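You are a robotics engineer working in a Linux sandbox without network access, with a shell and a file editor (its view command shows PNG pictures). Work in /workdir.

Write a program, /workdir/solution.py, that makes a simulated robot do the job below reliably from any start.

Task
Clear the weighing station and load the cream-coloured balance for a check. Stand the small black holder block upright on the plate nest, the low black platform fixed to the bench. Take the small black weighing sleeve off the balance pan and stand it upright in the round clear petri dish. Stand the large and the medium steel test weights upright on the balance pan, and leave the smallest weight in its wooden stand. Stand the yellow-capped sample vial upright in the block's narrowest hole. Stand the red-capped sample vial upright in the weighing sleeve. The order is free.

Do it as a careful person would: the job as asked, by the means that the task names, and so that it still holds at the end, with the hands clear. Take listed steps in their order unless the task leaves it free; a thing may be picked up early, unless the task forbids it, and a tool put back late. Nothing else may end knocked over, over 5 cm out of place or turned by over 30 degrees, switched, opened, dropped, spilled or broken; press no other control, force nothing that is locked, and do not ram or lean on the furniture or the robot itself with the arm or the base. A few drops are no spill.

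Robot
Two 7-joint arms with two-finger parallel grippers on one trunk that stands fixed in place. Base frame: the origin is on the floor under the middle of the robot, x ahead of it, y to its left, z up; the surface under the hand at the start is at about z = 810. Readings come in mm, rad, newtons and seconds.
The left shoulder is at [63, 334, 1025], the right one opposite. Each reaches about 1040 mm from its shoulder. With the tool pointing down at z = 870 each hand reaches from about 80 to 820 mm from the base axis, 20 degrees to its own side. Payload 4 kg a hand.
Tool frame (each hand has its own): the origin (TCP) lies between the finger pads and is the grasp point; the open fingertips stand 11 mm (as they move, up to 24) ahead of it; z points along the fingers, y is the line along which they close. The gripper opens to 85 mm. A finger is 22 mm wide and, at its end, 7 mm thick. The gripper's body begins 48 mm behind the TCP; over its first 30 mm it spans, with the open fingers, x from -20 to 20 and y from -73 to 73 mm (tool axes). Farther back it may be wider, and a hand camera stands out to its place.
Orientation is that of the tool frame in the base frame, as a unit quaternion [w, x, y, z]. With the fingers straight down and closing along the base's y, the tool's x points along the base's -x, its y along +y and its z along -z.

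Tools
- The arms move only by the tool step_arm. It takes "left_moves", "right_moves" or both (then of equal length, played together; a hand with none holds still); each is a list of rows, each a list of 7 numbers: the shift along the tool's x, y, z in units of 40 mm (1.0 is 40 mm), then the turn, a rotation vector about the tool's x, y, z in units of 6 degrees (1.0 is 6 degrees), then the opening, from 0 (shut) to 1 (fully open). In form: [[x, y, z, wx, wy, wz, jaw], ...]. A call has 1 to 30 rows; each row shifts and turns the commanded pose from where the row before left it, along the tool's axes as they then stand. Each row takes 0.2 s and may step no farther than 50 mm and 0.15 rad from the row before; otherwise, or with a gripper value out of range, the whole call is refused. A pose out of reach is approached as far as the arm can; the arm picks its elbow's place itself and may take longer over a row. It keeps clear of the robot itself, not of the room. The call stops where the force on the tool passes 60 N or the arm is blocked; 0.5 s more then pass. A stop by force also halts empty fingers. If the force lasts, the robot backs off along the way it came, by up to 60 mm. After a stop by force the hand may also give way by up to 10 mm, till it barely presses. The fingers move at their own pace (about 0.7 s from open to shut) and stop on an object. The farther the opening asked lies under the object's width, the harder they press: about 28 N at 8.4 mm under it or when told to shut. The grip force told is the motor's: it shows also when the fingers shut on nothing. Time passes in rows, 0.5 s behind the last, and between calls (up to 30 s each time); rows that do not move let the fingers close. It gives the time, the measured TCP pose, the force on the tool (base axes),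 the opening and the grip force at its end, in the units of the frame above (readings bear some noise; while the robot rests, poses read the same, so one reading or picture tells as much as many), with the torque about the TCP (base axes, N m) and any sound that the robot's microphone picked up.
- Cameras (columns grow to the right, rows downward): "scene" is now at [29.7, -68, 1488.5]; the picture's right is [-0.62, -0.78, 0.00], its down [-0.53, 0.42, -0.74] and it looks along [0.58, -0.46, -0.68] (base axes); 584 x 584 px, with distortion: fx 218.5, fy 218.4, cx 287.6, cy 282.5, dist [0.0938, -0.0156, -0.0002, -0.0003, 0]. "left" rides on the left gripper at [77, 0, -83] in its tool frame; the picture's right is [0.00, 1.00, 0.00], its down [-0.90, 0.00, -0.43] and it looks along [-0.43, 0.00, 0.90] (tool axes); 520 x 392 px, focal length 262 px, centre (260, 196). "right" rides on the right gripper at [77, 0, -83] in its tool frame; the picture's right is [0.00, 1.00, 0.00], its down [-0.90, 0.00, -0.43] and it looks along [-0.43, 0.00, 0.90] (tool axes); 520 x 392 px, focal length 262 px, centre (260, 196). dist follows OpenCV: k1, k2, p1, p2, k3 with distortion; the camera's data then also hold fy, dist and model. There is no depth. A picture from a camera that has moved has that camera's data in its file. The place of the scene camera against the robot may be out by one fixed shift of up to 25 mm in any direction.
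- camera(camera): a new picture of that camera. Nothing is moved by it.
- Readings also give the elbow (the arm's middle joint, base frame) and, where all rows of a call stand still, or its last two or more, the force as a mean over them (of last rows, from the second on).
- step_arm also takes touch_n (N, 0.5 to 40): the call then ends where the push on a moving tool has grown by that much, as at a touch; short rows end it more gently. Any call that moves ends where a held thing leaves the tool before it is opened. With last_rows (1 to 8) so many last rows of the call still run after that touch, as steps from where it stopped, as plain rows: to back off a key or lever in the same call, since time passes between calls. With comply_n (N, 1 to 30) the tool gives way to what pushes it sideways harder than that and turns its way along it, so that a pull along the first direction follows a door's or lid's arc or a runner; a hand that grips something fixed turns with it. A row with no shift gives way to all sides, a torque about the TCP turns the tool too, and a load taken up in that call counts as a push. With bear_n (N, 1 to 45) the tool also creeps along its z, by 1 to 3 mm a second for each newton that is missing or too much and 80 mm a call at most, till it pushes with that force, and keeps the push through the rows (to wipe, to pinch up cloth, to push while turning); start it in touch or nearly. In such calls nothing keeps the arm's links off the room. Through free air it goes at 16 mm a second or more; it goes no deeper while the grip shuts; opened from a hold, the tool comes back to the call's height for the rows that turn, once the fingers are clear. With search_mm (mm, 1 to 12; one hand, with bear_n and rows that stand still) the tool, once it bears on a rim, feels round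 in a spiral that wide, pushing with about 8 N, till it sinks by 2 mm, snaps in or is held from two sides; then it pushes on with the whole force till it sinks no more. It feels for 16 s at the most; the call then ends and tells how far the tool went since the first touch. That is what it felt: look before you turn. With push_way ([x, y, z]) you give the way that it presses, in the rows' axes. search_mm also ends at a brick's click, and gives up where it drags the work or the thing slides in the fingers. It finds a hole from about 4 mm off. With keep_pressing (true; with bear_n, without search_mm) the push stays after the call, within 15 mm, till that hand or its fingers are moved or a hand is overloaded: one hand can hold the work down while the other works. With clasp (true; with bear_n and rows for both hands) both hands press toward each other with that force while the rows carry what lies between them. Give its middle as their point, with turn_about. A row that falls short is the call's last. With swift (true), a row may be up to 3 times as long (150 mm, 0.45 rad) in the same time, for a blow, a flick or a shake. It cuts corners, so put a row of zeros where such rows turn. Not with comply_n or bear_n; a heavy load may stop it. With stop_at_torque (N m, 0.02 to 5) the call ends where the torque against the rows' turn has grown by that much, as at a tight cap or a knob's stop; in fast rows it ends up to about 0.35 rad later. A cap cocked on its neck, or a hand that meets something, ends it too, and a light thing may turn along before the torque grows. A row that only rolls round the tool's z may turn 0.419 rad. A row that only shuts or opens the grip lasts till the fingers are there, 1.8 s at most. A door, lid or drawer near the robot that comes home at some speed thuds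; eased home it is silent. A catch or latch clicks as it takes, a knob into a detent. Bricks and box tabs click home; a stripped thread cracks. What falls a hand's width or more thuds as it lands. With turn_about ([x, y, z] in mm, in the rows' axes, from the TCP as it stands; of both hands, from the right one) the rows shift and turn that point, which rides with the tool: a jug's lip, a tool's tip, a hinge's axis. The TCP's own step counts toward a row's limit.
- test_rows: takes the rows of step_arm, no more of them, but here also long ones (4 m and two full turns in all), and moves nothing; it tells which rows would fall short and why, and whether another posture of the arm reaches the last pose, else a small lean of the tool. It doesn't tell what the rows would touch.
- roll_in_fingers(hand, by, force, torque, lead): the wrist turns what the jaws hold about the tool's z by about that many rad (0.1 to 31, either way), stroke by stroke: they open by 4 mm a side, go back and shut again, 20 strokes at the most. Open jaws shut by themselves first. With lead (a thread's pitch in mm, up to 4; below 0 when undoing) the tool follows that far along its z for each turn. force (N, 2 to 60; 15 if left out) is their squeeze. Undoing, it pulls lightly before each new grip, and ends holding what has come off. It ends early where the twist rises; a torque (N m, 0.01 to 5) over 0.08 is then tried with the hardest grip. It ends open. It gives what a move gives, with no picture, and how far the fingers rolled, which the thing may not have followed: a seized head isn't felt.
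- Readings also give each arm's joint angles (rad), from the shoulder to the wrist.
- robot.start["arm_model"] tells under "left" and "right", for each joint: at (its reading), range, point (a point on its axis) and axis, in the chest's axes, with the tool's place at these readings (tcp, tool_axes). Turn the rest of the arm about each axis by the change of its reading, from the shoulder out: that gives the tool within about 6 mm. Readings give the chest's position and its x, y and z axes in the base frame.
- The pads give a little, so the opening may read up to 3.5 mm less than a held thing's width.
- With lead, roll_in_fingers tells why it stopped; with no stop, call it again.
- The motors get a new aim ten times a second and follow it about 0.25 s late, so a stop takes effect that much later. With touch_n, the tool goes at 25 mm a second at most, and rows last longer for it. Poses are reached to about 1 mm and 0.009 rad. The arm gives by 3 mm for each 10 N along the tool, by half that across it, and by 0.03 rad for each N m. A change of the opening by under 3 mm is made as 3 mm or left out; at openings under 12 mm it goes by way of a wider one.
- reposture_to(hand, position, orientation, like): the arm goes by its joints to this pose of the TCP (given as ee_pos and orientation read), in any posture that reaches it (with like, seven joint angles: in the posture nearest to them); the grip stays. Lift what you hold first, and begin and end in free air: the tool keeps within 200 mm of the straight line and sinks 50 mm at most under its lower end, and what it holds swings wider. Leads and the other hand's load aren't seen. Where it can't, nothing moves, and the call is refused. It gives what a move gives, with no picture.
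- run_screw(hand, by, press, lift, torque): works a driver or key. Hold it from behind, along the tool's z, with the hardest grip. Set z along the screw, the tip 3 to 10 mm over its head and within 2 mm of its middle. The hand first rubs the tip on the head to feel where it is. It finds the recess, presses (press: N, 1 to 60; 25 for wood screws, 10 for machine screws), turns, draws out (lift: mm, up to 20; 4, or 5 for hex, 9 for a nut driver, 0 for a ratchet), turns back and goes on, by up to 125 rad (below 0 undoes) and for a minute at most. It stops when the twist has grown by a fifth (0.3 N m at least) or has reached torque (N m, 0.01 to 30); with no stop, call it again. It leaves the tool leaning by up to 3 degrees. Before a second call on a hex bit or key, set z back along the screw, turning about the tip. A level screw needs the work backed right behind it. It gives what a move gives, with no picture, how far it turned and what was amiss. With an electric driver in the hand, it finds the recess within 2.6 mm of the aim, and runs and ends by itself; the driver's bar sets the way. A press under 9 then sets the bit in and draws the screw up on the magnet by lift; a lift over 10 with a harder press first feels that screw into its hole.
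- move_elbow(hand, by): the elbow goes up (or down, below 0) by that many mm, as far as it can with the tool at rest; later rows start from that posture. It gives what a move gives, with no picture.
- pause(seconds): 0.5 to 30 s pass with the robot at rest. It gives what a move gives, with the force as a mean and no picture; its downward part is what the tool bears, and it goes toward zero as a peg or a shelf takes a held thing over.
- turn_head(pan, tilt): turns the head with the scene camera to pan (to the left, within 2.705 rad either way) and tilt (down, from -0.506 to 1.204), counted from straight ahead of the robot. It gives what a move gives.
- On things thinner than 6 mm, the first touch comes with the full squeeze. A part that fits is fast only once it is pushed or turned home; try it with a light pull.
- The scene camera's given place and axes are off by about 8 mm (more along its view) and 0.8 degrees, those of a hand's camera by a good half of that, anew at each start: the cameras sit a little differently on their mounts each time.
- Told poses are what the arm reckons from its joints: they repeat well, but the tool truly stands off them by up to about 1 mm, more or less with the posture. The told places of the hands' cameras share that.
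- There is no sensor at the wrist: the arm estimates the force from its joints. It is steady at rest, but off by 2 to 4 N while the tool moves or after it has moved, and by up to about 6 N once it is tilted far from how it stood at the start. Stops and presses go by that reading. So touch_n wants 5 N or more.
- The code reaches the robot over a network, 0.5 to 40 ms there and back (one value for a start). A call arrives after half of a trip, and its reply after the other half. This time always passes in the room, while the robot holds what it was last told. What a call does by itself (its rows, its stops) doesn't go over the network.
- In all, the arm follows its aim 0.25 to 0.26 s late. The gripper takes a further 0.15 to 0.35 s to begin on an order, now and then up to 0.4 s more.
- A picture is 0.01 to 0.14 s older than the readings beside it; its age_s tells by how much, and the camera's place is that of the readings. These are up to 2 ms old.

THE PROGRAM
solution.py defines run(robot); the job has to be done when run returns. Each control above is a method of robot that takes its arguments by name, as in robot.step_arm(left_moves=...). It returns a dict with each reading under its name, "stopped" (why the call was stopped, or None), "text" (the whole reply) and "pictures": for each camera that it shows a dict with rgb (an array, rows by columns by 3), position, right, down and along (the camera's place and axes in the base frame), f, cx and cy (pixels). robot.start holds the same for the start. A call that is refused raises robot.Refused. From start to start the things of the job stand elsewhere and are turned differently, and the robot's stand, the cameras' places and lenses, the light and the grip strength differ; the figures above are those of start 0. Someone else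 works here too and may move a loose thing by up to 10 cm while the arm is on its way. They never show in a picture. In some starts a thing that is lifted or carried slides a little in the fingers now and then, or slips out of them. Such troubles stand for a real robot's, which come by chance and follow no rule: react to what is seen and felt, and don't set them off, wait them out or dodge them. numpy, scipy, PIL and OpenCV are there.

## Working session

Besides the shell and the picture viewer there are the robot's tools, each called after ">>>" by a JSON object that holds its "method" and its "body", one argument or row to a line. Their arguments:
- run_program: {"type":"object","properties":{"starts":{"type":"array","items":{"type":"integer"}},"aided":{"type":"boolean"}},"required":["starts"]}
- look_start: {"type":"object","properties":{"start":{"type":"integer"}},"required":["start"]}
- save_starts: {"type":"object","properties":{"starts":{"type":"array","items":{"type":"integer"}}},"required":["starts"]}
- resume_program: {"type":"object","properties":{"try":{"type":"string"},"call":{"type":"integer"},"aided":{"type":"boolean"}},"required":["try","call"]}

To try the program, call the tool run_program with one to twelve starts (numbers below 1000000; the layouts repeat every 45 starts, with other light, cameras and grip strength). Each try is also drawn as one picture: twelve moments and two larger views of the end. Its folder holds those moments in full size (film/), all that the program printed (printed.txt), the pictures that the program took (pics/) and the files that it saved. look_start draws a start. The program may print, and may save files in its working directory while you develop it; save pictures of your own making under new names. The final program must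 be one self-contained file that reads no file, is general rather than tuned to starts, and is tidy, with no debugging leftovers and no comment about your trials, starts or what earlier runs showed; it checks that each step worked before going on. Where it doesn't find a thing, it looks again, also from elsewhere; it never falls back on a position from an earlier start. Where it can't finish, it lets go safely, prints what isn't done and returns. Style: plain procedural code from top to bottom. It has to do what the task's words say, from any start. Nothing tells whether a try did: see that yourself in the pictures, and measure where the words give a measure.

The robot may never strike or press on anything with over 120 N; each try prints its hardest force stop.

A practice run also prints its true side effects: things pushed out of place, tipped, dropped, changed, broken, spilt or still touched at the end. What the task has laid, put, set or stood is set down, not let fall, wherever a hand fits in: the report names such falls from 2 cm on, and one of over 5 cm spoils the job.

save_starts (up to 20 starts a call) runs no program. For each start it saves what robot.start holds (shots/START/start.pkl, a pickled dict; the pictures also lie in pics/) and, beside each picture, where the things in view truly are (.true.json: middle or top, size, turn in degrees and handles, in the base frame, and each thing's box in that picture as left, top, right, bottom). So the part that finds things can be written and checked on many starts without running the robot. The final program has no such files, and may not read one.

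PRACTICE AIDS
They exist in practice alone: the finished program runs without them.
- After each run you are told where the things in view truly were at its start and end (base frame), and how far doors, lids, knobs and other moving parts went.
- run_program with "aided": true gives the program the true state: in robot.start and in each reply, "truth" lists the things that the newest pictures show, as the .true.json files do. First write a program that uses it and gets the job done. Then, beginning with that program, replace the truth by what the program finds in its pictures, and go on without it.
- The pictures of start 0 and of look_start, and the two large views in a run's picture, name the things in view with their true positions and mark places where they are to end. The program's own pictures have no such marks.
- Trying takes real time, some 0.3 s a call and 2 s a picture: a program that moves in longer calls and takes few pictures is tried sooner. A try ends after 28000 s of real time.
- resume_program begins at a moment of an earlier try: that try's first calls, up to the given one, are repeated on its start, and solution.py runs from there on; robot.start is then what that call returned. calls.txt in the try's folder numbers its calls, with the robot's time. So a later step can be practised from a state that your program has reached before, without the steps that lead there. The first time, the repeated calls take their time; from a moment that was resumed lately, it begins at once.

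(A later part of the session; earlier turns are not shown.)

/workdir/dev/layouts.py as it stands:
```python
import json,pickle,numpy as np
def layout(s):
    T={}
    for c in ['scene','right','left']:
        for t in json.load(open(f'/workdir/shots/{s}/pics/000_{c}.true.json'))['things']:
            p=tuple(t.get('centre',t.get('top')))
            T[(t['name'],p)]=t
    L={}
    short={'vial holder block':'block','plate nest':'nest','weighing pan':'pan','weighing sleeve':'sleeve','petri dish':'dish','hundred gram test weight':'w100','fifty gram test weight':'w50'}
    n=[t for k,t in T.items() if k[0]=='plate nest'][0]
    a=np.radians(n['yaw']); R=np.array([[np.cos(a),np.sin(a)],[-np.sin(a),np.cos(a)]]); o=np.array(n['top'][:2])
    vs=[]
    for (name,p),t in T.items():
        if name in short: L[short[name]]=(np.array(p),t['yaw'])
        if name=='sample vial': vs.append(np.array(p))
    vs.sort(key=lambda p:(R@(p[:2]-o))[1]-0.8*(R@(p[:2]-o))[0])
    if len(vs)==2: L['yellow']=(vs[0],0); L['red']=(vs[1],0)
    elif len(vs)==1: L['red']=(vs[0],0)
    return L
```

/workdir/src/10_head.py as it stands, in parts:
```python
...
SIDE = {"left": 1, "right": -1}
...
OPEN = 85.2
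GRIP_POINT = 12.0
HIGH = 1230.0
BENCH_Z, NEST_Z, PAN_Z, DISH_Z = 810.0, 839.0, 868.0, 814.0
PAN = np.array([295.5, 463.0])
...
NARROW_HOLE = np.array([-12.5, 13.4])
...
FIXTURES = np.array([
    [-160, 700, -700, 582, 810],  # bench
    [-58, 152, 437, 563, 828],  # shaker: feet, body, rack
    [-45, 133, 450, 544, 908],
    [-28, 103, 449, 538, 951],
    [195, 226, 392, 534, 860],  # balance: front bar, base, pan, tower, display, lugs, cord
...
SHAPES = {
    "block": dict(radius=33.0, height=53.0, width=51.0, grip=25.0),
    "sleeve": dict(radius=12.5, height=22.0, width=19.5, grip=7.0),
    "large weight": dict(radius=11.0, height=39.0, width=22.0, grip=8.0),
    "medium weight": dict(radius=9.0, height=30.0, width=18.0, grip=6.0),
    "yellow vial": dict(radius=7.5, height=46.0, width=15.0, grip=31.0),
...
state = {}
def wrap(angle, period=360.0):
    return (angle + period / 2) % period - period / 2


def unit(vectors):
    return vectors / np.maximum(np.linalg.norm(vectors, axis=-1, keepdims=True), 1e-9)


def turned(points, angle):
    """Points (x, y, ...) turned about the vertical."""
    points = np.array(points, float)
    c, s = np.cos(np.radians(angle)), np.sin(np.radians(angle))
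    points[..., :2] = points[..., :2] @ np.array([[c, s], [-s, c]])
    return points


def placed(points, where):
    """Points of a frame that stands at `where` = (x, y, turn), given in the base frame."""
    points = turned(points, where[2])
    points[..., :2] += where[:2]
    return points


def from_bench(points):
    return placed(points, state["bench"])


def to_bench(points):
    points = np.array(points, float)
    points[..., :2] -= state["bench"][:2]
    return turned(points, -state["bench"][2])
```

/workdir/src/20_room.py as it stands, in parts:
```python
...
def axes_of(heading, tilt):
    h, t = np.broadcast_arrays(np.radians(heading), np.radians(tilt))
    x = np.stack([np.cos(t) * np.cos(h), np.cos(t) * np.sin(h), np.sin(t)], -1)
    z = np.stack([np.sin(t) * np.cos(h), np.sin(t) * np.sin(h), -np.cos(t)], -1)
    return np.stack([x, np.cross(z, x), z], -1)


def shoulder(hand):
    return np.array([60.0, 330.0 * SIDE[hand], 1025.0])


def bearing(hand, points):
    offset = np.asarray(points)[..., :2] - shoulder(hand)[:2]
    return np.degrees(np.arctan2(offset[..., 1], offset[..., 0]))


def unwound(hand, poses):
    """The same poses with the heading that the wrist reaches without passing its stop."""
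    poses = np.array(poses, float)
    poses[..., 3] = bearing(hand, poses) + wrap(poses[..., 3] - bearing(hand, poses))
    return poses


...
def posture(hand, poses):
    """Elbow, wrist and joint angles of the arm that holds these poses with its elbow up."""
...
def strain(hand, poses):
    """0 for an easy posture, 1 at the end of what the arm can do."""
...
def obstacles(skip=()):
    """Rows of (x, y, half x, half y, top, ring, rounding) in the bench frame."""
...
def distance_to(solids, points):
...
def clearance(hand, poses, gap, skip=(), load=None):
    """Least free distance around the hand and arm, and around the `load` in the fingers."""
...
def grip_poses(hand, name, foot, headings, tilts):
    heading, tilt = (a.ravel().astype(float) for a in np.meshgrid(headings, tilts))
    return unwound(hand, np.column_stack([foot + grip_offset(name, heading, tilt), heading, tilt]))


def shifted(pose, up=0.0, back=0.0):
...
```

```bash
cd /workdir; cat > src/30_plan.py <<'E'
# ---------------------------------------------------------------- choosing grips and paths

TILTS = np.array([-20, -10, 0, 10, 20, 30, 38, 46, 54, 62, 68], float)
HEADINGS = np.arange(0, 360, 10.0)


def ready_gap(name):
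    return SHAPES[name]["width"] + (22 if name == "block" else 14)


def grip_costs(hand, name, foot, headings, tilts=TILTS):
    """Poses that hold the thing at `foot`, and how awkward each is; both by tilt and heading."""
    poses = grip_poses(hand, name, foot, headings, tilts)
    hard = np.maximum(strain(hand, poses), strain(hand, shifted(poses, up=30)))
    costs, within = np.full(len(poses), np.inf), hard < 1
    if within.any():
        touch = clearance(hand, poses[within], ready_gap(name), [name])
        room = clearance(hand, shifted(poses[within], up=6), ready_gap(name), [name])
        cramped = np.clip(1 - np.minimum(room, touch + 6) / 9, 0, 1) + np.clip(1 - room / 16, 0, 1) ** 2
        costs[within] = np.where(touch > 1.5, 2.5 * hard[within] ** 3 + 4 * cramped, np.inf)
    return poses.reshape(len(tilts), -1, 5), costs.reshape(len(tilts), -1)


def pick_headings(name):
    thing = state["things"][name]
    return thing["turn"] + np.arange(0, 360, 90.0) if name == "block" else HEADINGS


def best_by_tilt(hand, name, foot, headings):
    poses, costs = grip_costs(hand, name, foot, headings)
    costs = costs + 0.1 * ((poses[..., 3] - bearing(hand, poses)) / 60) ** 2
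    rows, best = np.arange(len(TILTS)), costs.argmin(1)
    return poses[rows, best], costs[rows, best]


def tilt_costs(name):
    return ((TILTS - 34) / 30) ** 2 if "vial" in name else ((TILTS - 25) / 45) ** 2


def free_spots(name):
    """Places on the bench where the thing can stand well clear of everything."""
    x, y = np.meshgrid(np.arange(-90, 400, 70.0), np.arange(-130, 400, 70.0))
    spots = from_bench(np.column_stack([x.ravel(), y.ravel(), np.full(x.size, BENCH_Z)]))
    free = distance_to(obstacles([name])[1:], spots) > SHAPES[name]["radius"] + 45
    if "dish" in state["things"]:
        free &= np.linalg.norm(spots - state["things"]["dish"]["at"], axis=1) > 60
    return spots[free]


def plan_carry(name, targets, relay=True):
    """The best way to bring a thing to one of `targets`: in one go, or first to a spot on the bench."""
    foot, plans = state["things"][name]["at"], []
    picks = {hand: best_by_tilt(hand, name, foot, pick_headings(name)) for hand in SIDE}

    def cheapest(starts, target):
        found = []
        for hand in SIDE:
            poses, costs = best_by_tilt(hand, name, target, HEADINGS)
            total = starts[hand][1] + costs + tilt_costs(name) + state["failures"].get((name, hand), 0)
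            i = total.argmin()
            found.append(dict(cost=total[i], hand=hand, pick=starts[hand][0][i], place=poses[i], target=target))
        return min(found, key=lambda plan: plan["cost"])

    for target in targets:
        plans.append(dict(cheapest(picks, target), final=True))
    if relay and min(plan["cost"] for plan in plans) > 4.5:
        for spot in free_spots(name):
            first = cheapest(picks, spot)
            if first["cost"] + 2.5 < min(plan["cost"] for plan in plans) and np.linalg.norm(spot - foot) > 30:
                again = {hand: best_by_tilt(hand, name, spot, HEADINGS) for hand in SIDE}
                plans.append(dict(first, cost=first["cost"] + cheapest(again, targets[0])["cost"] + 2.5, final=False))
    return min(plans, key=lambda plan: plan["cost"])


def between(start, end, step, turn):
    change = np.abs(end - start)
    count = int(np.ceil(max(np.linalg.norm(change[:3]) / step, (change[3] + change[4]) / turn, 1)))
    return np.linspace(start, end, count + 1)[1:]


def route(hand, start, goal, gap, load=None):
    """Corner poses of a low, free path that rises, crosses over the loose things and comes down."""
    ends = np.array([start, goal])
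    floor = 915 - GRIP_POINT + (SHAPES[load]["grip"] if load else 0)
    rng, options = np.random.default_rng(0), []
    for height in np.arange(floor, 1260, 20):
        options.append([np.r_[end[:2], max(end[2], height), end[3:]] for end in ends])
    for _ in range(500):
        first, last = (np.r_[end[:2], max(end[2], rng.uniform(floor - 30, floor + 120)), end[3:]] for end in ends)
        via = first + (last - first) * rng.uniform(0.1, 0.9) + rng.normal(0, [130, 130, 0, 25, 0 if load else 12])
        via[2] = rng.uniform(floor, 1250)
        options.append([first, via, last])

    def length(corners):
        path = np.array([start, *corners, goal])
        steps = np.diff(path, axis=0) * [1, 1, 3 if load else 1, 1, 1]
        return np.linalg.norm(steps, axis=1).sum() + 80 * len(corners)

    at_ends = clearance(hand, ends, gap, load=load)
    for limit, margin in ((0.8, 22), (0.97, 14), (1.05, 8)):
        for corners in sorted(options, key=length):
            path = np.array([start, *corners, goal])
            poses = np.vstack([between(a, b, 18, 6) for a, b in zip(path, path[1:])])
            away = np.linalg.norm(poses[:, None, :2] - ends[:, :2], axis=-1) + abs(poses[:, None, 3:] - ends[:, 3:]).sum(-1)
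            allowed = np.maximum(limit, (strain(hand, ends) + 0.08 - away / 1500).max(1))
            if (strain(hand, poses) > allowed).any():
                continue
            needed = np.minimum(margin, (np.minimum(at_ends, 10) - 1 + 0.12 * away).min(1))
            if (clearance(hand, poses, gap, load=load) >= needed).all():
                return [pose for pose, before in zip(path[1:], path) if np.abs(pose - before).max() > 0.01]
    return None


E
cat > dev/offplan.py <<'E'
import sys,time; sys.path.insert(0,'/workdir/dev')
from layouts import layout
exec(''.join(open('/workdir/src/'+f).read() for f in ['10_head.py','20_room.py','30_plan.py']))
np.set_printoptions(suppress=True,precision=1,linewidth=200)
NM={'block':'block','sleeve':'sleeve','w100':'large weight','w50':'medium weight','yellow':'yellow vial','red':'red vial','dish':'dish'}
def setup(s):
    L=layout(s); state.update(bench=np.r_[L['nest'][0][:2],L['nest'][1]],things={},held=None,failures={})
    for k,n in NM.items():
        if k in L: state['things'][n]=dict(at=np.r_[L[k][0][:2],PAN_Z if k=='sleeve' else BENCH_Z],turn=L[k][1])
    if 'dish' not in L: state['things']['dish']=dict(at=from_bench([250,50,810]),turn=0)
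    if 'sleeve' not in L: state['things']['sleeve']=dict(at=from_bench([*PAN,PAN_Z]),turn=0)
def targets(n):
    T=state['things']
    if n=='sleeve': return [np.r_[T['dish']['at'][:2],DISH_Z]]
    if n=='block': return [from_bench([0,0,NEST_Z])]
    if n=='red vial': return [T['sleeve']['at']+[0,0,3]]
    if n=='yellow vial': return [placed([*NARROW_HOLE,NEST_Z+25],np.r_[T['block']['at'][:2],T['block']['turn']])]
    o=T.get('medium weight' if n[0]=='l' else 'large weight')
    if o is not None and o['at'][2]>850: return [p for p in from_bench([[*(PAN+d),PAN_Z] for d in [(-19,-11),(-19,11)]])]
    return list(from_bench([[*(PAN+d),PAN_Z] for d in [(15,-9),(15,9)]]))
if __name__=='__main__':
  for s in eval(sys.argv[1]):
    setup(s); T=state['things']; todo=[n for n in NM.values() if n in T and n!='dish']; out=[]; t0=time.time()
    while todo and len(out)<10:
        ready=[n for n in todo if not({'yellow vial':'block','block':'-','sleeve':'-'}.get(n,'sleeve') in todo)]
        for n in ready:
            p=plan_carry(n,targets(n))
            if p['cost']<4.5: break
        else:
            n,p=min([(n,plan_carry(n,targets(n))) for n in ready],key=lambda a:a[1]['cost'])
        if not np.isfinite(p['cost']): out.append('FAIL '+','.join(ready)); break
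        state['held']=n
        r=route(p['hand'],shifted(p['pick'],30),shifted(p['place'],45),SHAPES[n]['width'],n); state['held']=None
        out.append(f"{n[:3]}:{p['hand'][0]}{p['pick'][4]:.0f}/{p['cost']:.1f}"+('' if p['final'] else 'R')+(' NOROUTE' if r is None else ''))
        T[n]=dict(at=p['target'],turn=T[n]['turn']+p['place'][3]-p['pick'][3])
        if p['final']: todo.remove(n)
    print(s,int(state['bench'][2]),' '.join(out),'%.0fs'%(time.time()-t0),flush=True)
E
python3 dev/offplan.py "range(45)"
```

```text
0 0 blo:r38/0.4 sle:r30/0.0 lar:l46/2.5 med:r10/0.9 yel:r30/1.2 red:r20/1.6 1s
1 45 blo:r46/0.3 sle:r46/1.0 lar:l30/0.1 med:l20/0.3 yel:r46/2.8 red:r46/0.6 1s
2 0 sle:r38/0.1 lar:l46/1.1 med:l54/1.0 FAIL block,red vial 2s
3 45 blo:l38/2.9R blo:r46/0.4 sle:l54/1.3 lar:l30/0.4 med:l20/0.3 yel:r46/1.1 red:l54/1.8 1s
4 45 blo:r62/1.3 sle:l38/0.2 lar:l38/0.2 med:l20/0.3 yel:r30/0.5 red:r30/2.3 1s
5 45 blo:l38/2.9R blo:r20/0.3 sle:r54/0.7 lar:r46/1.3 med:l30/0.3 yel:r46/0.8 red:l54/1.0 1s
6 90 blo:l20/0.0 sle:l30/0.1 lar:l30/0.2 med:l20/0.3 yel:l30/0.5 red:l20/0.7 0s
7 45 blo:l38/3.5R blo:r62/1.1 sle:l46/0.6 lar:r54/1.7 med:l30/0.2 yel:r38/0.6 red:l46/1.4 1s
8 0 blo:r30/0.3 sle:r38/0.2 lar:r30/2.0 med:r0/1.6 yel:r30/0.5 red:r20/0.3 1s
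9 0 blo:r10/0.4 sle:r20/0.0 lar:l46/0.7 med:r20/0.3 red:r20/1.0 1s
10 45 sle:r62/1.3 lar:r38/0.7 med:l20/0.3 red:l54/1.3 FAIL block 2s
11 0 blo:r20/0.0 sle:r30/0.0 lar:l38/0.6 med:r0/1.0 yel:r30/0.6 red:r20/0.9 1s
12 45 blo:r54/1.8 sle:r46/0.3 lar:l30/0.1 med:l30/0.2 yel:r46/1.4 red:r46/0.3 1s
13 0 blo:r20/0.0 sle:r38/0.1 lar:r30/0.9 med:l54/3.0 yel:r30/0.6 red:r30/0.5 1s
14 0 blo:r-20/3.6 sle:r30/0.0 lar:l46/0.4 med:l46/0.7 yel:r30/0.5 red:r20/1.3 0s
15 45 blo:l46/3.4R blo:r54/0.6 sle:l54/1.1 lar:l30/0.1 med:l30/1.0 yel:r30/0.5 red:r62/1.5 1s
16 90 blo:l20/0.1 sle:l38/0.6 lar:l30/0.3 med:l10/1.0 yel:l30/0.9 red:r38/3.3R red:l30/0.2 1s
17 0 blo:r0/0.5 sle:r38/0.2 lar:l46/0.6 med:l38/0.6 yel:r30/0.5 red:r20/2.6 1s
18 0 blo:r-10/1.0 sle:r30/0.0 med:l38/0.7 red:r20/2.7 0s
19 0 blo:r20/0.0 sle:r30/0.1 lar:l54/1.2 yel:r30/0.5 red:r30/4.7 FAIL medium weight 4s
20 0 blo:r-10/0.6 sle:r38/0.1 lar:r30/0.1 yel:r30/0.5 red:r20/0.5 med:r38/3.3 1s
21 45 blo:l38/3.0R blo:r46/0.3 sle:r46/0.6 lar:l30/1.1 yel:r62/3.0 red:l54/0.9 med:r54/7.2 3s
22 45 blo:r46/0.4 sle:l38/0.3 lar:l30/0.3 med:l20/0.3 yel:r54/1.6 red:l38/2.0 1s
23 0 blo:r20/0.4 sle:r30/0.1 lar:l46/0.6 med:l30/1.0 yel:r30/0.6 red:r20/0.8 1s
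24 0 sle:r38/0.5 lar:l46/0.3 med:l46/0.9 red:r10/1.1 FAIL block 2s
25 0 blo:r20/0.4 sle:r38/0.2 lar:l46/0.5 med:l46/1.1 yel:r30/0.6 red:r20/1.0 0s
26 0 blo:r20/0.0 sle:r20/0.0 lar:l30/1.2 med:r-20/3.3 yel:r30/0.5 red:r20/2.5 1s
27 45 blo:l30/2.8R blo:r54/0.7 sle:r46/0.3 lar:l30/0.1 med:l20/0.3 yel:r62/2.7 red:l46/0.2 1s
28 45 blo:r46/0.4 sle:l54/1.2 lar:l30/0.9 med:l20/0.2 yel:r54/1.3 red:l54/1.2 1s
29 45 blo:r30/1.7 sle:r30/0.1 lar:l38/0.1 yel:r54/1.5 red:r30/0.2 FAIL medium weight 2s
30 45 blo:r38/0.6 sle:l46/0.5 lar:r54/1.5 med:l20/0.5 yel:r46/0.9 red:l46/0.6 1s
31 45 blo:r62/1.2 sle:r46/0.3 lar:l38/0.1 med:l30/0.3 yel:r54/1.6 red:r30/0.2 1s
32 0 blo:r20/0.1 sle:r38/0.1 lar:l46/0.3 yel:r30/0.5 red:r30/0.7 med:r10/4.7 2s
33 0 blo:r30/0.3 sle:r30/0.0 lar:r-20/1.4 med:l46/0.7 yel:r30/0.5 red:r20/4.3 0s
34 45 blo:r20/0.1 sle:r46/0.3 lar:l30/0.1 med:l20/0.2 yel:r46/1.1 red:r46/0.3 0s
35 45 blo:r62/1.1 sle:r38/0.1 lar:l30/0.4 med:l20/0.3 yel:r54/1.5 red:r38/0.1 1s
36 0 blo:r20/0.0 sle:r20/0.0 lar:l38/1.1 med:r30/1.1 yel:r38/0.6 red:r20/0.7 1s
37 0 blo:r20/1.2 sle:r38/0.4 lar:l46/0.5 med:l46/0.7 yel:r30/0.5 red:r20/0.7 1s
38 90 blo:l20/0.0 sle:l38/0.5 lar:l-20/1.3 med:l20/0.3 yel:l38/0.5 red:l30/1.8 0s
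39 45 sle:r62/1.7 lar:r38/1.2 med:r30/0.4 red:r54/2.9 FAIL block 1s
40 45 blo:r38/0.2 sle:l46/0.7 lar:l30/0.1 med:l20/0.3 yel:r30/0.6 red:l46/0.3 1s
41 45 blo:l10/2.8R blo:r20/0.1 sle:r46/0.4 lar:l30/0.1 yel:r30/0.5 red:r30/0.3 med:l20/6.5 3s
42 45 blo:l0/3.2R blo:r20/0.0 sle:r54/0.7 lar:l30/1.4 med:l20/0.3 FAIL yellow vial,red vial 2s
43 0 blo:r20/0.0 sle:r20/0.0 med:l38/0.6 yel:r30/0.5 red:r20/1.5 1s
44 45 sle:l54/0.9 lar:l38/0.1 med:l30/0.2 red:l54/0.9 blo:r54/5.4 yel:r30/0.5 2s
```

```bash
cd /workdir; cat > src/40_move.py <<'E'
# ---------------------------------------------------------------- moving

def tool_frame(hand):
    w, x, y, z = state["reading"][hand + "_orientation"]
    return np.array(state["reading"][hand + "_ee_pos"]), Rotation.from_quat([x, y, z, w]).as_matrix()


def pose_now(hand):
    at, axes = tool_frame(hand)
    heading = np.degrees(np.arctan2(axes[0, 1], -axes[1, 1]))
    heading = state["heading"][hand] + wrap(heading - state["heading"][hand])
    return np.r_[at, heading, np.degrees(np.arctan2(axes[2, 0], -axes[2, 2]))]


def finger_gap(hand):
    return state["reading"][hand + "_finger_gap"]


def play(hand, rows, **options):
    for first in range(0, len(rows), 30):
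        chunk = [[float(value) for value in (*row, state["gap"][hand] / OPEN)] for row in rows[first:first + 30]]
        state["reading"] = state["robot"].step_arm(**{hand + "_moves": chunk}, **options)
        if state["reading"]["stopped"]:
            return False
    return True


def move(hand, pose, step=36.0, rest=0, **options):
    """Go straight to the pose; True if the hand got there."""
    at, axes = tool_frame(hand)
    rows = []
    for point in between(pose_now(hand), pose, step, 7.0):
        ahead = axes_of(point[3], point[4])
        spin = np.degrees(Rotation.from_matrix(axes.T @ ahead).as_rotvec())
        rows.append(np.r_[axes.T @ (point[:3] - at) / 40, spin / 6])
        at, axes = point[:3], ahead
    went = play(hand, rows + [np.zeros(6)] * rest, **options)
    state["heading"][hand] = pose[3] if went else pose_now(hand)[3]
    return went and np.abs(pose_now(hand) - pose).max() < 7


def move_exactly(hand, pose, within=0.25):
    went = move(hand, pose, rest=3)
    for _ in range(3):
        if went and np.abs(pose_now(hand) - pose).max() > within:
            went = move(hand, pose, rest=3)
    return went


def set_fingers(hand, gap):
    if gap != state["gap"][hand]:
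        state["gap"][hand] = gap
        play(hand, [np.zeros(6)] * 4)


def straighten_arm(hand):
    """Bring an empty arm that has wound itself up back to its plain elbow-up posture."""
    pose = pose_now(hand)
    x, y, z, w = Rotation.from_matrix(axes_of(pose[3], pose[4])).as_quat()
    try:
        state["reading"] = state["robot"].reposture_to(hand=hand, position=pose[:3].tolist(), orientation=[w, x, y, z],
                                                       like=posture(hand, pose)[2].tolist())
    except state["robot"].Refused:
        pass


def raise_elbow(hand):
    sunk = posture(hand, pose_now(hand))[0][2] - state["reading"][hand + "_elbow"][2]
    if sunk > 30:
        try:
            state["reading"] = state["robot"].move_elbow(hand=hand, by=float(sunk))
        except state["robot"].Refused:
            pass


def high_pose(hand, direction, radius=420.0, tilt=20.0):
    return np.r_[shoulder(hand)[:2] + turned([radius, 0], direction), HIGH, direction, tilt]


def swing(hand, goal):
    """Go round the shoulder to a pose above everything in the room."""
    start = pose_now(hand)
    arc = (bearing(hand, goal) - bearing(hand, start)) / 2
    if abs(arc) > 35:
        middle = high_pose(hand, bearing(hand, start) + arc)
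        move(hand, np.r_[middle[:3], (start[3:] + goal[3:]) / 2], step=45)
    return move(hand, goal, step=45)


def rise_high(hand):
    pose = pose_now(hand)
    goal = high_pose(hand, bearing(hand, pose))
    if state["bench"] is None:
        return move(hand, np.r_[goal[:3], pose[3:]])
    return pose[2] > HIGH - 20 or follow(hand, goal)


def park(hand):
    if not state["parked"][hand]:
        rise_high(hand)
        swing(hand, high_pose(hand, 75.0 * SIDE[hand]))
        joints = np.array(state["reading"][hand + "_joint angles"])
        if abs(joints[[2, 4, 6]]).max() > 1.3 or joints[5] < 0:
            straighten_arm(hand)
        state["parked"][hand] = True


def follow(hand, goal):
    gap = SHAPES[state["held"]]["width"] if state["held"] else state["gap"][hand]
    corners = route(hand, pose_now(hand), goal, gap, state["held"])
    for pose in corners or []:
        if not move(hand, pose):
            return False
        raise_elbow(hand)
    return corners is not None


def travel(hand, goal):
    """Take a hand to a pose by a free path, with the other arm out of the way."""
    park("left" if hand == "right" else "right")
    if state["parked"][hand]:
        state["parked"][hand] = False
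        swing(hand, high_pose(hand, bearing(hand, goal)))
    if follow(hand, goal):
        return True
    if state["held"] or not rise_high(hand):
        return False
    straighten_arm(hand)
    return follow(hand, goal)


E
cat > src/50_look.py <<'E'
# ---------------------------------------------------------------- taking pictures

PITCH = np.radians(25.5)
MOUNT_AT = np.array([77.0, 0.0, -83.5])
MOUNT_AXES = np.array([[0, 1, 0], [-np.cos(PITCH), 0, -np.sin(PITCH)], [-np.sin(PITCH), 0, np.cos(PITCH)]]).T


def told_camera(picture):
    axes = Rotation.from_matrix(np.column_stack([picture["right"], picture["down"], picture["along"]]))
    return np.array(picture["position"]), axes.as_matrix()


def note_told_mount(hand):
    at, axes = tool_frame(hand)
    eye, eye_axes = told_camera(state["reading"]["pictures"][hand])
    state["told mount"][hand] = (axes.T @ (eye - at), axes.T @ eye_axes)


def look(hand):
    """A picture from the hand's camera, with the place of the tool when it was taken."""
    play(hand, [np.zeros(6)])
    picture = state["robot"].camera(camera=hand)["pictures"][hand]
    eye, eye_axes = told_camera(picture)
    mount_at, mount_axes = state["told mount"][hand]
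    axes = eye_axes @ mount_axes.T
    view = dict(hand=hand, rgb=np.asarray(picture["rgb"]), f=picture["f"], centre=np.array([picture["cx"], picture["cy"]]),
                at=eye - axes @ mount_at, axes=axes, gap=finger_gap(hand), held=state["held"])
    state["views"].append(view)
    return view


def viewpoint(point, distance, avoid=()):
    """A hand and a pose from which the camera sees the point well, and not from the places in `avoid`."""
    best = (np.inf, None, None)
    for hand in SIDE:
        swivel, tilt, far = (a.ravel() for a in np.meshgrid(np.arange(-75, 76, 15.0), np.arange(0, 76, 7.5), [1, 1.25, 1.6]))
        heading = bearing(hand, point) + swivel
        axes = axes_of(heading, tilt)
        eyes = point - distance * far[:, None] * (axes @ MOUNT_AXES @ unit(np.array([0, -0.1, 1])))
        poses = unwound(hand, np.column_stack([eyes - axes @ MOUNT_AT, heading, tilt]))
        hard = strain(hand, poses)
        cost = (hard / 0.7) ** 2 + ((tilt - 22) / 35) ** 2 + (swivel / 100) ** 2 + 2 * (far - 1)
        cost += 0.8 * state["parked"][hand] + 100 * (hard > 0.85) + 100 * (poses[:, 2] < 905)
        cost += 100 * (clearance(hand, poses, OPEN) < 25) + 10 * hidden(eyes, np.asarray(point) + [0, 0, 5])
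        for eye in avoid:
            cost += 3 * (np.linalg.norm(unit(eyes - point) - unit(eye - point), axis=1) < 0.3)
        if cost.min() < best[0]:
            best = (cost.min(), hand, poses[cost.argmin()])
    return best[1:] if best[0] < 100 else (None, None)


def hidden(eyes, points):
    """Whether fixed equipment stands between the eyes and the points."""
    start = to_bench(points)
    ray = to_bench(eyes) - start
    ray = np.where(abs(ray) < 1e-6, 1e-6, ray)
    blocked = np.zeros(ray.shape[:-1], bool)
    for x0, x1, y0, y1, top in FIXTURES[(FIXTURES[:, 4] > 855) & (FIXTURES[:, 4] != 970)]:
        low, high = ([x0 + 3, y0 + 3, 0] - start) / ray, ([x1 - 3, y1 - 3, top - 3] - start) / ray
        blocked |= np.maximum(np.minimum(low, high).max(-1), 0) < np.minimum(np.maximum(low, high).min(-1), 1)
    return blocked


def look_at(point, distance, avoid=()):
    hand, pose = viewpoint(np.asarray(point, float), distance, avoid)
    if hand is None:
        return None
    set_fingers(hand, OPEN)
    return look(hand) if travel(hand, pose) else None


E
cat > src/80_job0.py <<'E'
# ---------------------------------------------------------------- the job

def begin(robot):
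    state.clear()
    state.update({"robot": robot, "reading": robot.start, "bench": None, "things": {}, "held": None, "views": [],
                  "failures": {}, "heading": {}, "gap": {}, "parked": {}, "told mount": {}, "mount": {}})
    for hand in SIDE:
        note_told_mount(hand)
        spin = np.degrees(robot.start[hand + "_joint angles"][6])
        state["heading"][hand] = bearing(hand, tool_frame(hand)[0]) - SIDE[hand] * spin
        state["gap"][hand], state["parked"][hand] = OPEN, False
    for hand in SIDE:
        rise_high(hand)


def scan_room(hand):
    park("left" if hand == "right" else "right")
    state["parked"][hand] = False
    for direction in (45, 5, -35):
        swing(hand, high_pose(hand, direction * SIDE[hand], 450, 48))
        look(hand)


SURVEY = [(-70, 500), (-40, 330), (-70, 150), (-40, -60), (130, -130), (300, -80), (340, 110), (150, 100), (140, 290), (330, 290), (280, 470), (110, 540)]


def survey():
    for x, y in SURVEY:
        look_at(from_bench([x, y, BENCH_Z + 20]), 300)


def targets(name):
    things = state["things"]
    if name == "sleeve":
        return [np.r_[things["dish"]["at"][:2], DISH_Z]]
    if name == "block":
        return [from_bench([0, 0, NEST_Z])]
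    if name == "red vial":
        return [things["sleeve"]["at"] + [0, 0, 3]]
    if name == "yellow vial":
        block = things["block"]
        return [placed([*NARROW_HOLE, block["at"][2] + 25], np.r_[block["at"][:2], block["turn"]])]
    other = things.get("medium weight" if name == "large weight" else "large weight")
    if other is not None and other["at"][2] > PAN_Z - 1:
        spots = [(-19, -11), (-19, 11)]
    else:
        spots = [(15, -9), (15, 9)]
    return [from_bench([*(PAN + spot), PAN_Z]) for spot in spots]


def reachable(hand, options, gap, load=None):
    options = np.array(options)
    good = (strain(hand, options) < 1) & (clearance(hand, options, gap, load=load) > 6)
    return options[good.argmax()] if good.any() else None


def carry(name, plan):
    hand, shape, things = plan["hand"], SHAPES[name], state["things"]
    pick, place = plan["pick"], plan["place"]
    over = shape["height"] - shape["grip"] + 10
    set_fingers(hand, ready_gap(name))
    first = reachable(hand, [shifted(pick, up, back) for up, back in ((over + 45, 45), (over + 45, 0), (over + 30, 45), (over + 15, 20), (over, 0))], ready_gap(name))
    note("pick", name, hand, pick, place, plan["cost"], plan["final"])
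    if not travel(hand, first):
        return note("travel failed")
    for up in (None, over, over):
        if up: move(hand, shifted(pick, up))
        found = locate(name, [look(hand)], things[name]["at"])
        if found is None:
            return note("lost", name)
        shift = np.linalg.norm(found["at"] - things[name]["at"])
        things[name] = found
        if shift > 15:
            return note("moved", name, shift)
        pick = grip_poses(hand, name, found["at"], [pick[3]], [pick[4]])[0]
    move(hand, pick, step=12, rest=1)
    found = locate(name, [look(hand)], things[name]["at"])
    set_fingers(hand, 0.0)
    look(hand)
    if abs(finger_gap(hand) - shape["width"]) > 8:
        set_fingers(hand, ready_gap(name)); move(hand, shifted(pick, over))
        return note("empty")
    state["held"] = name
    ok = move(hand, shifted(pick, 15), step=8)
    look(hand)
    goal = reachable(hand, [shifted(place, up, back) for up, back in ((50, 45), (50, 25), (60, 0), (40, 0))], shape["width"], name)
    if ok:
        for pose in route(hand, pose_now(hand), goal, shape["width"], name):
            ok = move(hand, pose); look(hand)
            if not ok: break
            raise_elbow(hand)
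    if not ok:
        note("carry stopped", state["reading"]["text"][:300])
        state["held"] = None
        set_fingers(hand, OPEN); look(hand)
        p = pose_now(hand); move(hand, shifted(p, 30, 20)); look(hand)
        del things[name]
        survey(); refresh()
        return
    depth = {"yellow vial": 28, "red vial": 19}.get(name, 0) if plan["final"] else 0
    holder = {"yellow vial": "block", "red vial": "sleeve", "sleeve": "dish"}.get(name)
    if holder and plan["final"]:
        found = locate(holder, state["views"][-1:], things[holder]["at"])
        if found is not None:
            things[holder] = found; plan["target"] = targets(name)[0]
            place = grip_poses(hand, name, plan["target"], [place[3]], [place[4]])[0]
    if depth:
        move(hand, shifted(place, depth + 8, 28)); look(hand)
        move(hand, shifted(place, depth + 8))
        for dx, dy in [(0, 0)] + [turned([1.0, 0], a) for a in range(0, 360, 60)] + [turned([1.8, 0], a) for a in range(30, 390, 60)]:
            aim = place + [dx, dy, 0, 0, 0]
            move_exactly(hand, shifted(aim, depth + 2.5)); look(hand)
            if move(hand, shifted(aim, depth - 5), step=0.8, touch_n=6):
                break
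            look(hand)
            move(hand, shifted(pose_now(hand), 4))
        move(hand, shifted(aim, 3), step=3, touch_n=10)
        move(hand, shifted(aim, -1), step=0.8, touch_n=6)
    else:
        move(hand, shifted(place, 22)); look(hand)
        move(hand, shifted(place, 4), step=4, touch_n=6)
        move(hand, shifted(place, -1), step=0.8, touch_n=6)
    look(hand)
    set_fingers(hand, ready_gap(name))
    state["held"] = None
    things[name] = dict(at=plan["target"], turn=things[name]["turn"] + place[3] - pick[3])
    move(hand, shifted(pose_now(hand), over), step=12)
    found = locate(name, [look(hand)], things[name]["at"])
    if found is not None:
        things[name] = found
    return plan["final"]


def run(robot):
    begin(robot)
    scan_room("right" if robot.start["head pan, tilt"][0] < 0.3 else "left")
    find_bench()
    survey()
    refresh()
    todo = [n for n in SHAPES if n != "dish"]
    for _ in range(14):
        ready = [n for n in todo if n in state["things"] and {"yellow vial": "block", "block": "-", "sleeve": "-"}.get(n, "sleeve") not in todo]
        if not ready: break
        name, plan = min([(n, plan_carry(n, targets(n))) for n in ready], key=lambda a: max(a[1]["cost"], 2.5))
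        if not np.isfinite(plan["cost"]): break
        if carry(name, plan): todo.remove(name)
    for p in ([0, 0, 880], [*PAN, 880], to_bench(state["things"]["dish"]["at"])):
        look_at(from_bench(p), 200)
    for hand in SIDE: park(hand)
    print("left to do", todo)
E
cat > dev/wrap.py <<'E'


# ======================= development wrapper
import pickle, time, traceback, types
LOG = open("log.txt", "w"); SHOTS = []; TRUTH = {}
def fmt(a):
    if isinstance(a, (np.ndarray, list, tuple)) and len(a) and not isinstance(a[0], (str, dict)): return str(np.round(np.array(a, float), 1).tolist()).replace(" ", "")
    if isinstance(a, (float, np.floating)): return "%.2f" % a
    return str(a)
def note(*a):
    print("## t%.0f p%d" % (state["reading"]["time"], len(SHOTS) - 1), *[fmt(x) for x in a], file=LOG, flush=True)
def spy(robot):
    n = [0]
    def hook(name):
        def call(**k):
            n[0] += 1
            try: r = getattr(robot, name)(**k)
            except robot.Refused as e:
                print(n[0], name, "REFUSED", e, file=LOG, flush=True); raise
            if name == "camera":
                SHOTS.append(dict(call=n[0], truth=r.get("truth"), cam=k["camera"]))
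                return r
            h = k.get("hand") or ("left" if "left_moves" in k else "right")
            rows = k.get(h + "_moves")
            if rows is None or any(any(x[:6]) for x in rows) or len(rows) > 1 or r["stopped"]:
                extra = [l for l in r["text"].split("\n") if not l.startswith(("time", "left_", "right_", "chest", "head"))]
                print(n[0], name[:4], h[0], len(rows or []), "t%.1f" % r["time"], fmt(r[h + "_ee_pos"]), "F", fmt(r[h + "_contact_force"]), "gap", r[h + "_finger_gap"], r[h + "_grip_force"],
                      "q", fmt(r[h + "_joint angles"]), r["stopped"] or "", " | ".join(extra)[:260], file=LOG, flush=True)
            return r
        return call
    return types.SimpleNamespace(start=robot.start, Refused=robot.Refused, **{m: hook(m) for m in ("step_arm", "camera", "pause", "reposture_to", "move_elbow", "test_rows")})
_look = look
def look(hand):
    v = _look(hand); SHOTS[-1].update({k: x for k, x in v.items() if k != "rgb"}); v["truth"] = SHOTS[-1]["truth"]; v["index"] = len(SHOTS) - 1
    SHOTS[-1]["time"] = state["reading"]["time"]
    return v
_run = run
def run(robot):
    t = time.time()
    try: _run(spy(robot))
    except Exception: traceback.print_exc(); traceback.print_exc(file=LOG)
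    keep = [{k: x for k, x in s.items() if k in ("call", "truth", "hand", "f", "centre", "at", "axes", "gap", "held", "time")} for s in SHOTS]
    pickle.dump(dict(shots=keep, bench=state["bench"], mount=state["mount"], truth0=robot.start.get("truth")), open("shots.pkl", "wb"))
    print("real %.0f s, cpu %.0f s, %d pictures" % (time.time() - t, time.process_time(), len(SHOTS)))
E
cat > dev/aid.py <<'E'
NAMES = {"vial holder block": "block", "weighing sleeve": "sleeve", "petri dish": "dish", "hundred gram test weight": "large weight", "fifty gram test weight": "medium weight"}
def truth_of(view):
    out = {}
    for t in view["truth"] or []:
        n = NAMES.get(t["name"])
        if t["name"] == "sample vial":
            c = np.array(t["centre"]); known = {k: state["things"][k]["at"] for k in ("red vial", "yellow vial") if k in state["things"]}
            b = to_bench(c)
            n = "yellow vial" if b[1] < 162 and (b[1] < 135 or b[0] > -70) else "red vial"
            if "red vial" in known and np.linalg.norm(known["red vial"][:2] - c[:2]) < 8: n = "red vial"
        if n:
            p = np.array(t.get("centre", t.get("top")), float)
            z = t["foot_top_z"][0] if "foot_top_z" in t else p[2] - (3 if n == "sleeve" else 4)
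            out[n] = dict(at=np.r_[p[:2], z], turn=t["yaw"], tilt=t.get("tilt", 0))
    return out
def find_bench():
    for v in [dict(truth=state["robot"].start["truth"])] + state["views"]:
        for t in v["truth"]:
            if t["name"] == "plate nest": state["bench"] = np.r_[t["top"][:2], t["yaw"]]
def refresh():
    for v in state["views"][-12:]:
        state["things"].update(truth_of(v))
    for n in list(state["things"]):
        if state["things"][n].get("tilt", 0) > 10: note("lying", n); del state["things"][n]
def locate(name, views, near):
    return truth_of(views[-1]).get(name)
E
cat > dev/build.sh <<'E'
#!/bin/bash
cd /workdir
if [ "$1" = aid ]; then cat src/10_head.py src/20_room.py src/30_plan.py src/40_move.py src/50_look.py src/80_job0.py dev/wrap.py dev/aid.py > solution.py
elif [ "$1" = final ]; then cat src/[1-7]*.py src/90_job.py > solution.py
else cat src/[1-7]*.py src/90_job.py dev/wrap.py > solution.py; fi
python3 -c "import ast;ast.parse(open('/workdir/solution.py').read())"
E
chmod +x dev/build.sh; dev/build.sh aid
```

```text
(no output)
```

>>> {"method": "run_program", "body": {
  "starts": [0],
  "aided": true
}}

```text
start 0: the program ran to its end; ended at 295 s after 279 calls; force stops 0; side effects: weight tipped; picture: runs/007_start0/film.png
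truly, at the start (base frame, mm): vial holder block middle [845.0, -528.0, 836.0], turned 140.0 degrees; plate nest top [447.0, -716.0, 839.0], turned 0.0 degrees; weighing sleeve top [742.0, -253.0, 871.0], turned 0.0 degrees; petri dish top [672.0, -815.0, 814.0], turned 111.0 degrees; hundred gram test weight middle [365.0, -231.0, 829.0], turned -79.0 degrees; weighing pan top [742.0, -253.0, 868.0], turned 0.0 degrees; fifty gram test weight middle [419.0, -327.0, 825.0], turned -111.0 degrees; sample vial middle [408.0, -771.0, 833.0], turned -64.0 degrees; holder block narrow hole top [846.0, -546.0, 835.0], turned 140.0 degrees; sample vial middle [316.0, -227.0, 833.0], turned 104.0 degrees; vial cap middle [534.0, -193.0, 946.0], turned -114.0 degrees; vial cap middle [514.0, -193.0, 946.0], turned -89.0 degrees; vial cap middle [494.0, -193.0, 946.0], turned -58.0 degrees; vial cap middle [474.0, -193.0, 946.0], turned -53.0 degrees; vial cap middle [534.0, -213.0, 946.0], turned -136.0 degrees; glass vial middle [534.0, -193.0, 926.0], turned -114.0 degrees
truly, at the end (base frame, mm): vial holder block middle [446.0, -715.0, 865.0], turned -170.0 degrees; plate nest top [447.0, -716.0, 839.0], turned 0.0 degrees; weighing sleeve top [671.0, -816.0, 817.0], turned -40.0 degrees; petri dish top [672.0, -815.0, 814.0], turned 111.0 degrees; hundred gram test weight middle [769.0, -227.0, 887.0], turned -100.0 degrees; weighing pan top [742.0, -253.0, 867.0], turned 0.0 degrees; fifty gram test weight middle [754.0, -250.0, 876.0], turned -34.0 degrees; sample vial middle [408.0, -771.0, 833.0], turned -64.0 degrees; holder block narrow hole top [461.0, -726.0, 864.0], turned -170.0 degrees; sample vial middle [671.0, -816.0, 840.0], turned -30.0 degrees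; emergency stop middle [135.0, -719.0, 899.0], slid to 0.0 (shut 0.0, open 6.0); clamp valve middle [132.0, -795.0, 862.0], turned to 0.0 degrees (shut 0.0, open 90.0); air pump switch middle [72.0, -795.0, 862.0], turned to 0.0 degrees (shut 0.0, open 90.0); shaker run key middle [6.0, -717.0, 876.0], slid to -0.0 (shut 0.0, open 2.0); glass vial middle [437.0, -599.0, 962.0], turned 30.0 degrees; shaker heat dial middle [7.0, -796.0, 862.0], turned to -60.0 degrees (shut -60.0, open 60.0)
truly, parts that move: rear clamp jaw slides from -1 (shut) to 3 (open) mm: -1.1 at the start, -1.1 to -1.1 on the way, -1.1 at the end; front clamp jaw slides from -1 (shut) to 3 (open) mm: -1.1 at the start, -1.1 to -1.1 on the way, -1.1 at the end; emergency stop slides from 0 (shut) to 6 (open) mm: 0 at the start, 0 to 0 on the way, 0 at the end; shaker speed dial turns from -60 (shut) to 60 (open) degrees: -60 at the start, -60 to -60 on the way, -60 at the end; shaker platform slides from -2 (shut) to 2 (open) mm: -0 at the start, -0 to -0 on the way, -0 at the end; clamp valve turns from 0 (shut) to 90 (open) degrees: 0 at the start, 0 to 0 on the way, 0 at the end; air pump switch turns from 0 (shut) to 90 (open) degrees: 0 at the start, 0 to 0 on the way, 0 at the end; shaker run key slides from 0 (shut) to 2 (open) mm: -0 at the start, -0 to -0 on the way, -0 at the end
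left to do ['yellow vial']
real 276 s, cpu 13 s, 79 pictures
```

```bash
cd /workdir; cut -c1-200 runs/007_start0/log.txt | awk 'NR<=14' ; grep -n '##' runs/007_start0/log.txt | cut -c1-200; cut -c1-330 runs/007_start0/log.txt | grep -A26 'pick medium'
```

```text
1 step l 7 t1.9 [388.6,68.2,1229.5] F [-1.3,-0.1,-0.8] gap 85.2 0.1 q [0.6,0.3,-0.1,0.9,0.0,1.9,2.4]  left joints allow a turn about the tool's z of: [0.698, -5.76]
2 step r 4 t3.2 [414.2,-555.5,1229.7] F [-1.1,-0.6,-0.2] gap 85.2 0.0 q [-0.5,0.3,0.1,0.9,-0.0,1.9,-2.5]  right joints allow a turn about the tool's z of: [0.524, -5.934]
3 step l 1 t3.9 [388.2,67.5,1229.8] F [-0.3,-0.2,-0.2] gap 85.2 0.0 q [0.6,0.3,-0.1,0.9,0.0,1.9,2.4]  left joints allow a turn about the tool's z of: [0.698, -5.76]
4 step l 20 t8.4 [459.5,461.4,1230.0] F [-1.0,-0.3,0.0] gap 85.2 0.1 q [-0.1,0.3,0.5,1.0,-0.3,1.9,1.4]  left joints allow a turn about the tool's z of: [1.745, -4.712]
5 step l 20 t13.1 [168.7,736.1,1229.9] F [-0.9,1.1,0.5] gap 85.2 0.1 q [-0.5,0.0,0.9,1.3,-0.0,1.5,0.0]  left joints allow a turn about the tool's z of: [2.967, -2.967]
6 step r 27 t19.0 [378.4,-649.1,1230.3] F [1.7,1.8,-1.3] gap 85.2 0.1 q [-0.3,-0.3,0.3,1.8,0.3,0.8,-0.2]  right joints allow a turn about the tool's z of: [4.014, -4.014]
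9 step r 7 t22.5 [508.4,-370.2,1230.4] F [1.2,1.6,0.1] gap 85.2 0.1 q [0.0,-0.2,0.1,1.8,0.1,0.7,-0.0]  right joints allow a turn about the tool's z of: [4.014, -4.014]
12 step r 7 t25.9 [429.9,-70.9,1230.7] F [1.3,-1.8,0.2] gap 85.2 0.1 q [0.4,-0.2,-0.2,1.8,-0.1,0.8,0.1]  right joints allow a turn about the tool's z of: [4.014, -4.014]
15 step r 8 t28.8 [352.3,-226.0,1027.9] F [1.2,-0.1,-0.4] gap 85.2 0.0 q [0.2,-0.2,-0.1,2.1,-0.0,0.9,0.0]  right joints allow a turn about the tool's z of: [4.538, -3.142]
18 step r 5 t31.2 [379.4,-382.4,1028.7] F [0.4,1.4,-0.4] gap 85.2 0.0 q [0.0,-0.1,0.2,2.1,0.0,0.9,-0.0]  right joints allow a turn about the tool's z of: [3.142, -3.142]
21 step r 5 t34.2 [354.7,-548.4,1028.6] F [1.2,-0.1,-0.6] gap 85.2 0.0 q [-0.2,-0.0,0.4,2.0,0.0,0.9,-0.0]  right joints allow a turn about the tool's z of: [2.967, -2.967]
24 step r 6 t37.6 [373.9,-733.6,1023.0] F [2.0,-0.9,-0.4] gap 85.2 0.1 q [-0.5,0.3,0.5,1.7,-0.2,0.8,0.2]  right joints allow a turn about the tool's z of: [4.014, -3.142]
27 step r 6 t40.1 [539.6,-809.2,1023.2] F [0.8,0.4,-0.1] gap 85.2 0.0 q [-0.6,0.7,0.5,1.1,-0.4,1.0,0.2]  right joints allow a turn about the tool's z of: [3.665, -3.491]
30 step r 5 t42.4 [681.4,-752.3,1014.7] F [-0.4,2.2,-0.1] gap 85.2 0.1 q [-0.4,0.8,0.4,1.0,-0.4,0.9,0.2]  right joints allow a turn about the tool's z of: [3.491, -3.316]
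22:## t60 p14 pick block right [839.3,-523.3,860.7,-40.0,38.0] [439.7,-717.3,889.7,10.0,38.0] 0.36 True
38:## t93 p26 pick sleeve right [736.0,-253.0,901.3,-0.0,30.0] [667.4,-811.1,847.3,-40.0,30.0] 0.04 True
55:## t126 p37 pick large weight left [356.9,-228.0,842.6,-20.0,46.0] [750.9,-238.5,900.6,-40.0,46.0] 2.49 True
76:## t175 p49 pick yellow vial right [402.1,-770.0,867.3,-10.0,30.0] [455.0,-724.0,921.3,-20.0,30.0] 1.24 True
82:## t190 p50 moved yellow vial 221.29
83:## t190 p50 pick red vial right [317.4,-230.9,862.3,110.0,20.0] [667.9,-812.4,869.3,-40.0,20.0] 1.62 True
105:## t240 p63 pick medium weight right [416.0,-332.2,842.3,60.0,30.0] [754.5,-249.2,900.3,60.0,30.0] 5.17 True
## t240 p63 pick medium weight right [416.0,-332.2,842.3,60.0,30.0] [754.5,-249.2,900.3,60.0,30.0] 5.17 True
227 step r 2 t241.6 [666.8,-812.8,962.4] F [-0.4,1.1,-0.1] gap 32.4 0.0 q [-0.6,1.0,0.3,0.6,-0.2,1.2,0.0]  right joints allow a turn about the tool's z of: [3.142, -3.142]
228 step r 16 t245.3 [391.1,-372.1,965.0] F [-0.2,-0.4,1.0] gap 32.4 0.0 q [-1.1,0.2,-0.5,2.1,-0.5,0.9,1.9]  right joints allow a turn about the tool's z of: [5.061, -3.142]
229 step r 2 t246.2 [393.6,-371.6,921.8] F [1.8,0.0,1.1] gap 32.4 0.0 q [-1.0,0.3,-0.5,2.2,-0.5,0.8,2.0]  right joints allow a turn about the tool's z of: [5.411, -3.142]
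232 step r 2 t247.9 [416.1,-331.6,876.2] F [0.1,0.3,2.1] gap 32.4 0.1 q [-0.9,0.4,-0.6,2.2,-0.6,0.5,1.9]  right joints allow a turn about the tool's z of: [5.585, -2.967]
235 step r 1 t249.3 [416.2,-332.0,876.5] F [0.6,0.0,2.5] gap 32.4 0.2 q [-0.9,0.4,-0.6,2.2,-0.6,0.5,1.9]  right joints allow a turn about the tool's z of: [5.585, -2.967]
238 step r 4 t251.3 [415.6,-333.1,841.8] F [2.5,-0.4,1.2] gap 32.4 0.0 q [-0.9,0.6,-0.6,2.3,-0.6,0.4,2.0]  right joints allow a turn about the tool's z of: [5.585, -2.967]
241 step r 4 t253.9 [415.7,-333.1,842.0] F [2.6,-0.3,1.2] gap 17.5 27.7 q [-0.9,0.6,-0.6,2.3,-0.6,0.4,2.0]  right joints allow a turn about the tool's z of: [5.585, -2.967]
244 step r 2 t255.6 [415.8,-331.9,857.4] F [-0.7,-0.2,0.9] gap 17.5 28.2 q [-0.9,0.5,-0.6,2.3,-0.6,0.4,2.0]  right joints allow a turn about the tool's z of: [5.585, -2.967]
247 step r 1 t257.1 [415.8,-331.6,886.4] F [2.7,0.3,-0.1] gap 17.5 27.6 q [-0.9,0.4,-0.6,2.2,-0.6,0.6,1.9]  right joints allow a turn about the tool's z of: [5.411, -2.967]
250 step r 7 t259.9 [611.6,-401.2,983.4] F [0.8,0.7,-0.8] gap 17.5 28.0 q [-0.5,0.4,-0.3,1.7,-0.4,0.7,1.1]  right joints allow a turn about the tool's z of: [4.538, -3.316]
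253 step r 5 t262.1 [732.3,-288.9,948.8] F [1.3,-1.6,-0.5] gap 17.5 28.1 q [-0.3,0.8,-0.3,1.1,-0.2,1.1,1.2]  right joints allow a turn about the tool's z of: [4.712, -2.443]
256 step r 2 t263.7 [755.6,-248.7,926.4] F [-0.6,-2.2,7.3] gap 17.5 27.6 q [-0.2,0.9,-0.3,1.0,-0.2,1.0,1.2]  right joints allow a turn about the tool's z of: [4.538, -2.443]
259 step r 6 t265.6 [755.9,-248.8,927.0] F [2.5,-1.1,5.0] gap 17.5 27.5 q [-0.2,0.9,-0.3,1.0,-0.2,1.0,1.2] stopped in row 3 (right hand): the force on the tool changed by as much as was asked; the commanded pose now lies on the row's line, as far along as the tool got right joints allow a turn about the tool's z of: [4.538, -2.4
260 step r 30 t267.6 [755.3,-248.8,927.0] F [3.0,-0.5,5.1] gap 17.5 28.0 q [-0.2,0.9,-0.3,1.0,-0.2,1.0,1.2] stopped in row 7 (right hand): the force on the tool changed by as much as was asked; the commanded pose now lies on the row's line, as far along as the tool got right joints allow a turn about the tool's z of: [4.538, -2.
263 step r 4 t270.0 [755.6,-249.2,926.0] F [2.7,-0.2,2.5] gap 31.7 0.0 q [-0.2,0.9,-0.3,1.0,-0.2,1.0,1.2]  right joints allow a turn about the tool's z of: [4.538, -2.443]
264 step r 3 t271.1 [754.9,-248.9,960.2] F [0.1,-1.0,0.0] gap 31.7 0.1 q [-0.2,0.9,-0.3,1.0,-0.2,1.1,1.2]  right joints allow a turn about the tool's z of: [4.538, -2.269]
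267 step r 4 t274.3 [754.9,-249.1,959.7] F [0.0,-1.3,0.6] gap 85.2 0.1 q [-0.2,0.9,-0.3,1.0,-0.2,1.1,1.2]  right joints allow a turn about the tool's z of: [4.538, -2.269]
268 step r 18 t278.5 [420.5,-689.7,977.9] F [1.5,-0.1,-0.4] gap 85.2 0.0 q [-0.5,0.4,0.3,1.7,-0.2,0.9,0.2]  right joints allow a turn about the tool's z of: [4.014, -4.014]
271 step r 5 t280.9 [511.7,-565.4,1026.7] F [0.7,0.4,0.4] gap 85.2 0.0 q [-0.3,0.3,0.3,1.5,-0.1,1.1,-0.0]  right joints allow a turn about the tool's z of: [3.84, -3.316]
272 step r 11 t283.8 [694.5,-259.1,973.6] F [0.3,-0.1,-0.1] gap 85.2 0.1 q [0.1,0.6,0.0,1.4,-0.0,0.8,0.0]  right joints allow a turn about the tool's z of: [3.665, -3.665]
275 step r 15 t288.2 [632.5,-783.2,954.0] F [0.4,0.6,0.8] gap 85.2 0.0 q [-0.6,0.8,0.2,1.0,-0.2,0.9,0.1]  right joints allow a turn about the tool's z of: [3.491, -3.316]
278 step r 12 t292.1 [389.4,-589.5,1229.7] F [0.1,0.9,-0.5] gap 85.2 0.0 q [-0.5,0.0,0.2,1.3,-0.0,1.5,0.0]  right joints allow a turn about the tool's z of: [2.967, -2.967]
279 step r 6 t294.6 [169.2,-734.2,1230.3] F [1.4,0.2,-0.8] gap 85.2 0.0 q [-0.8,0.0,0.6,1.3,0.0,1.5,-0.0]  right joints allow a turn about the tool's z of: [2.967, -2.967]
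```

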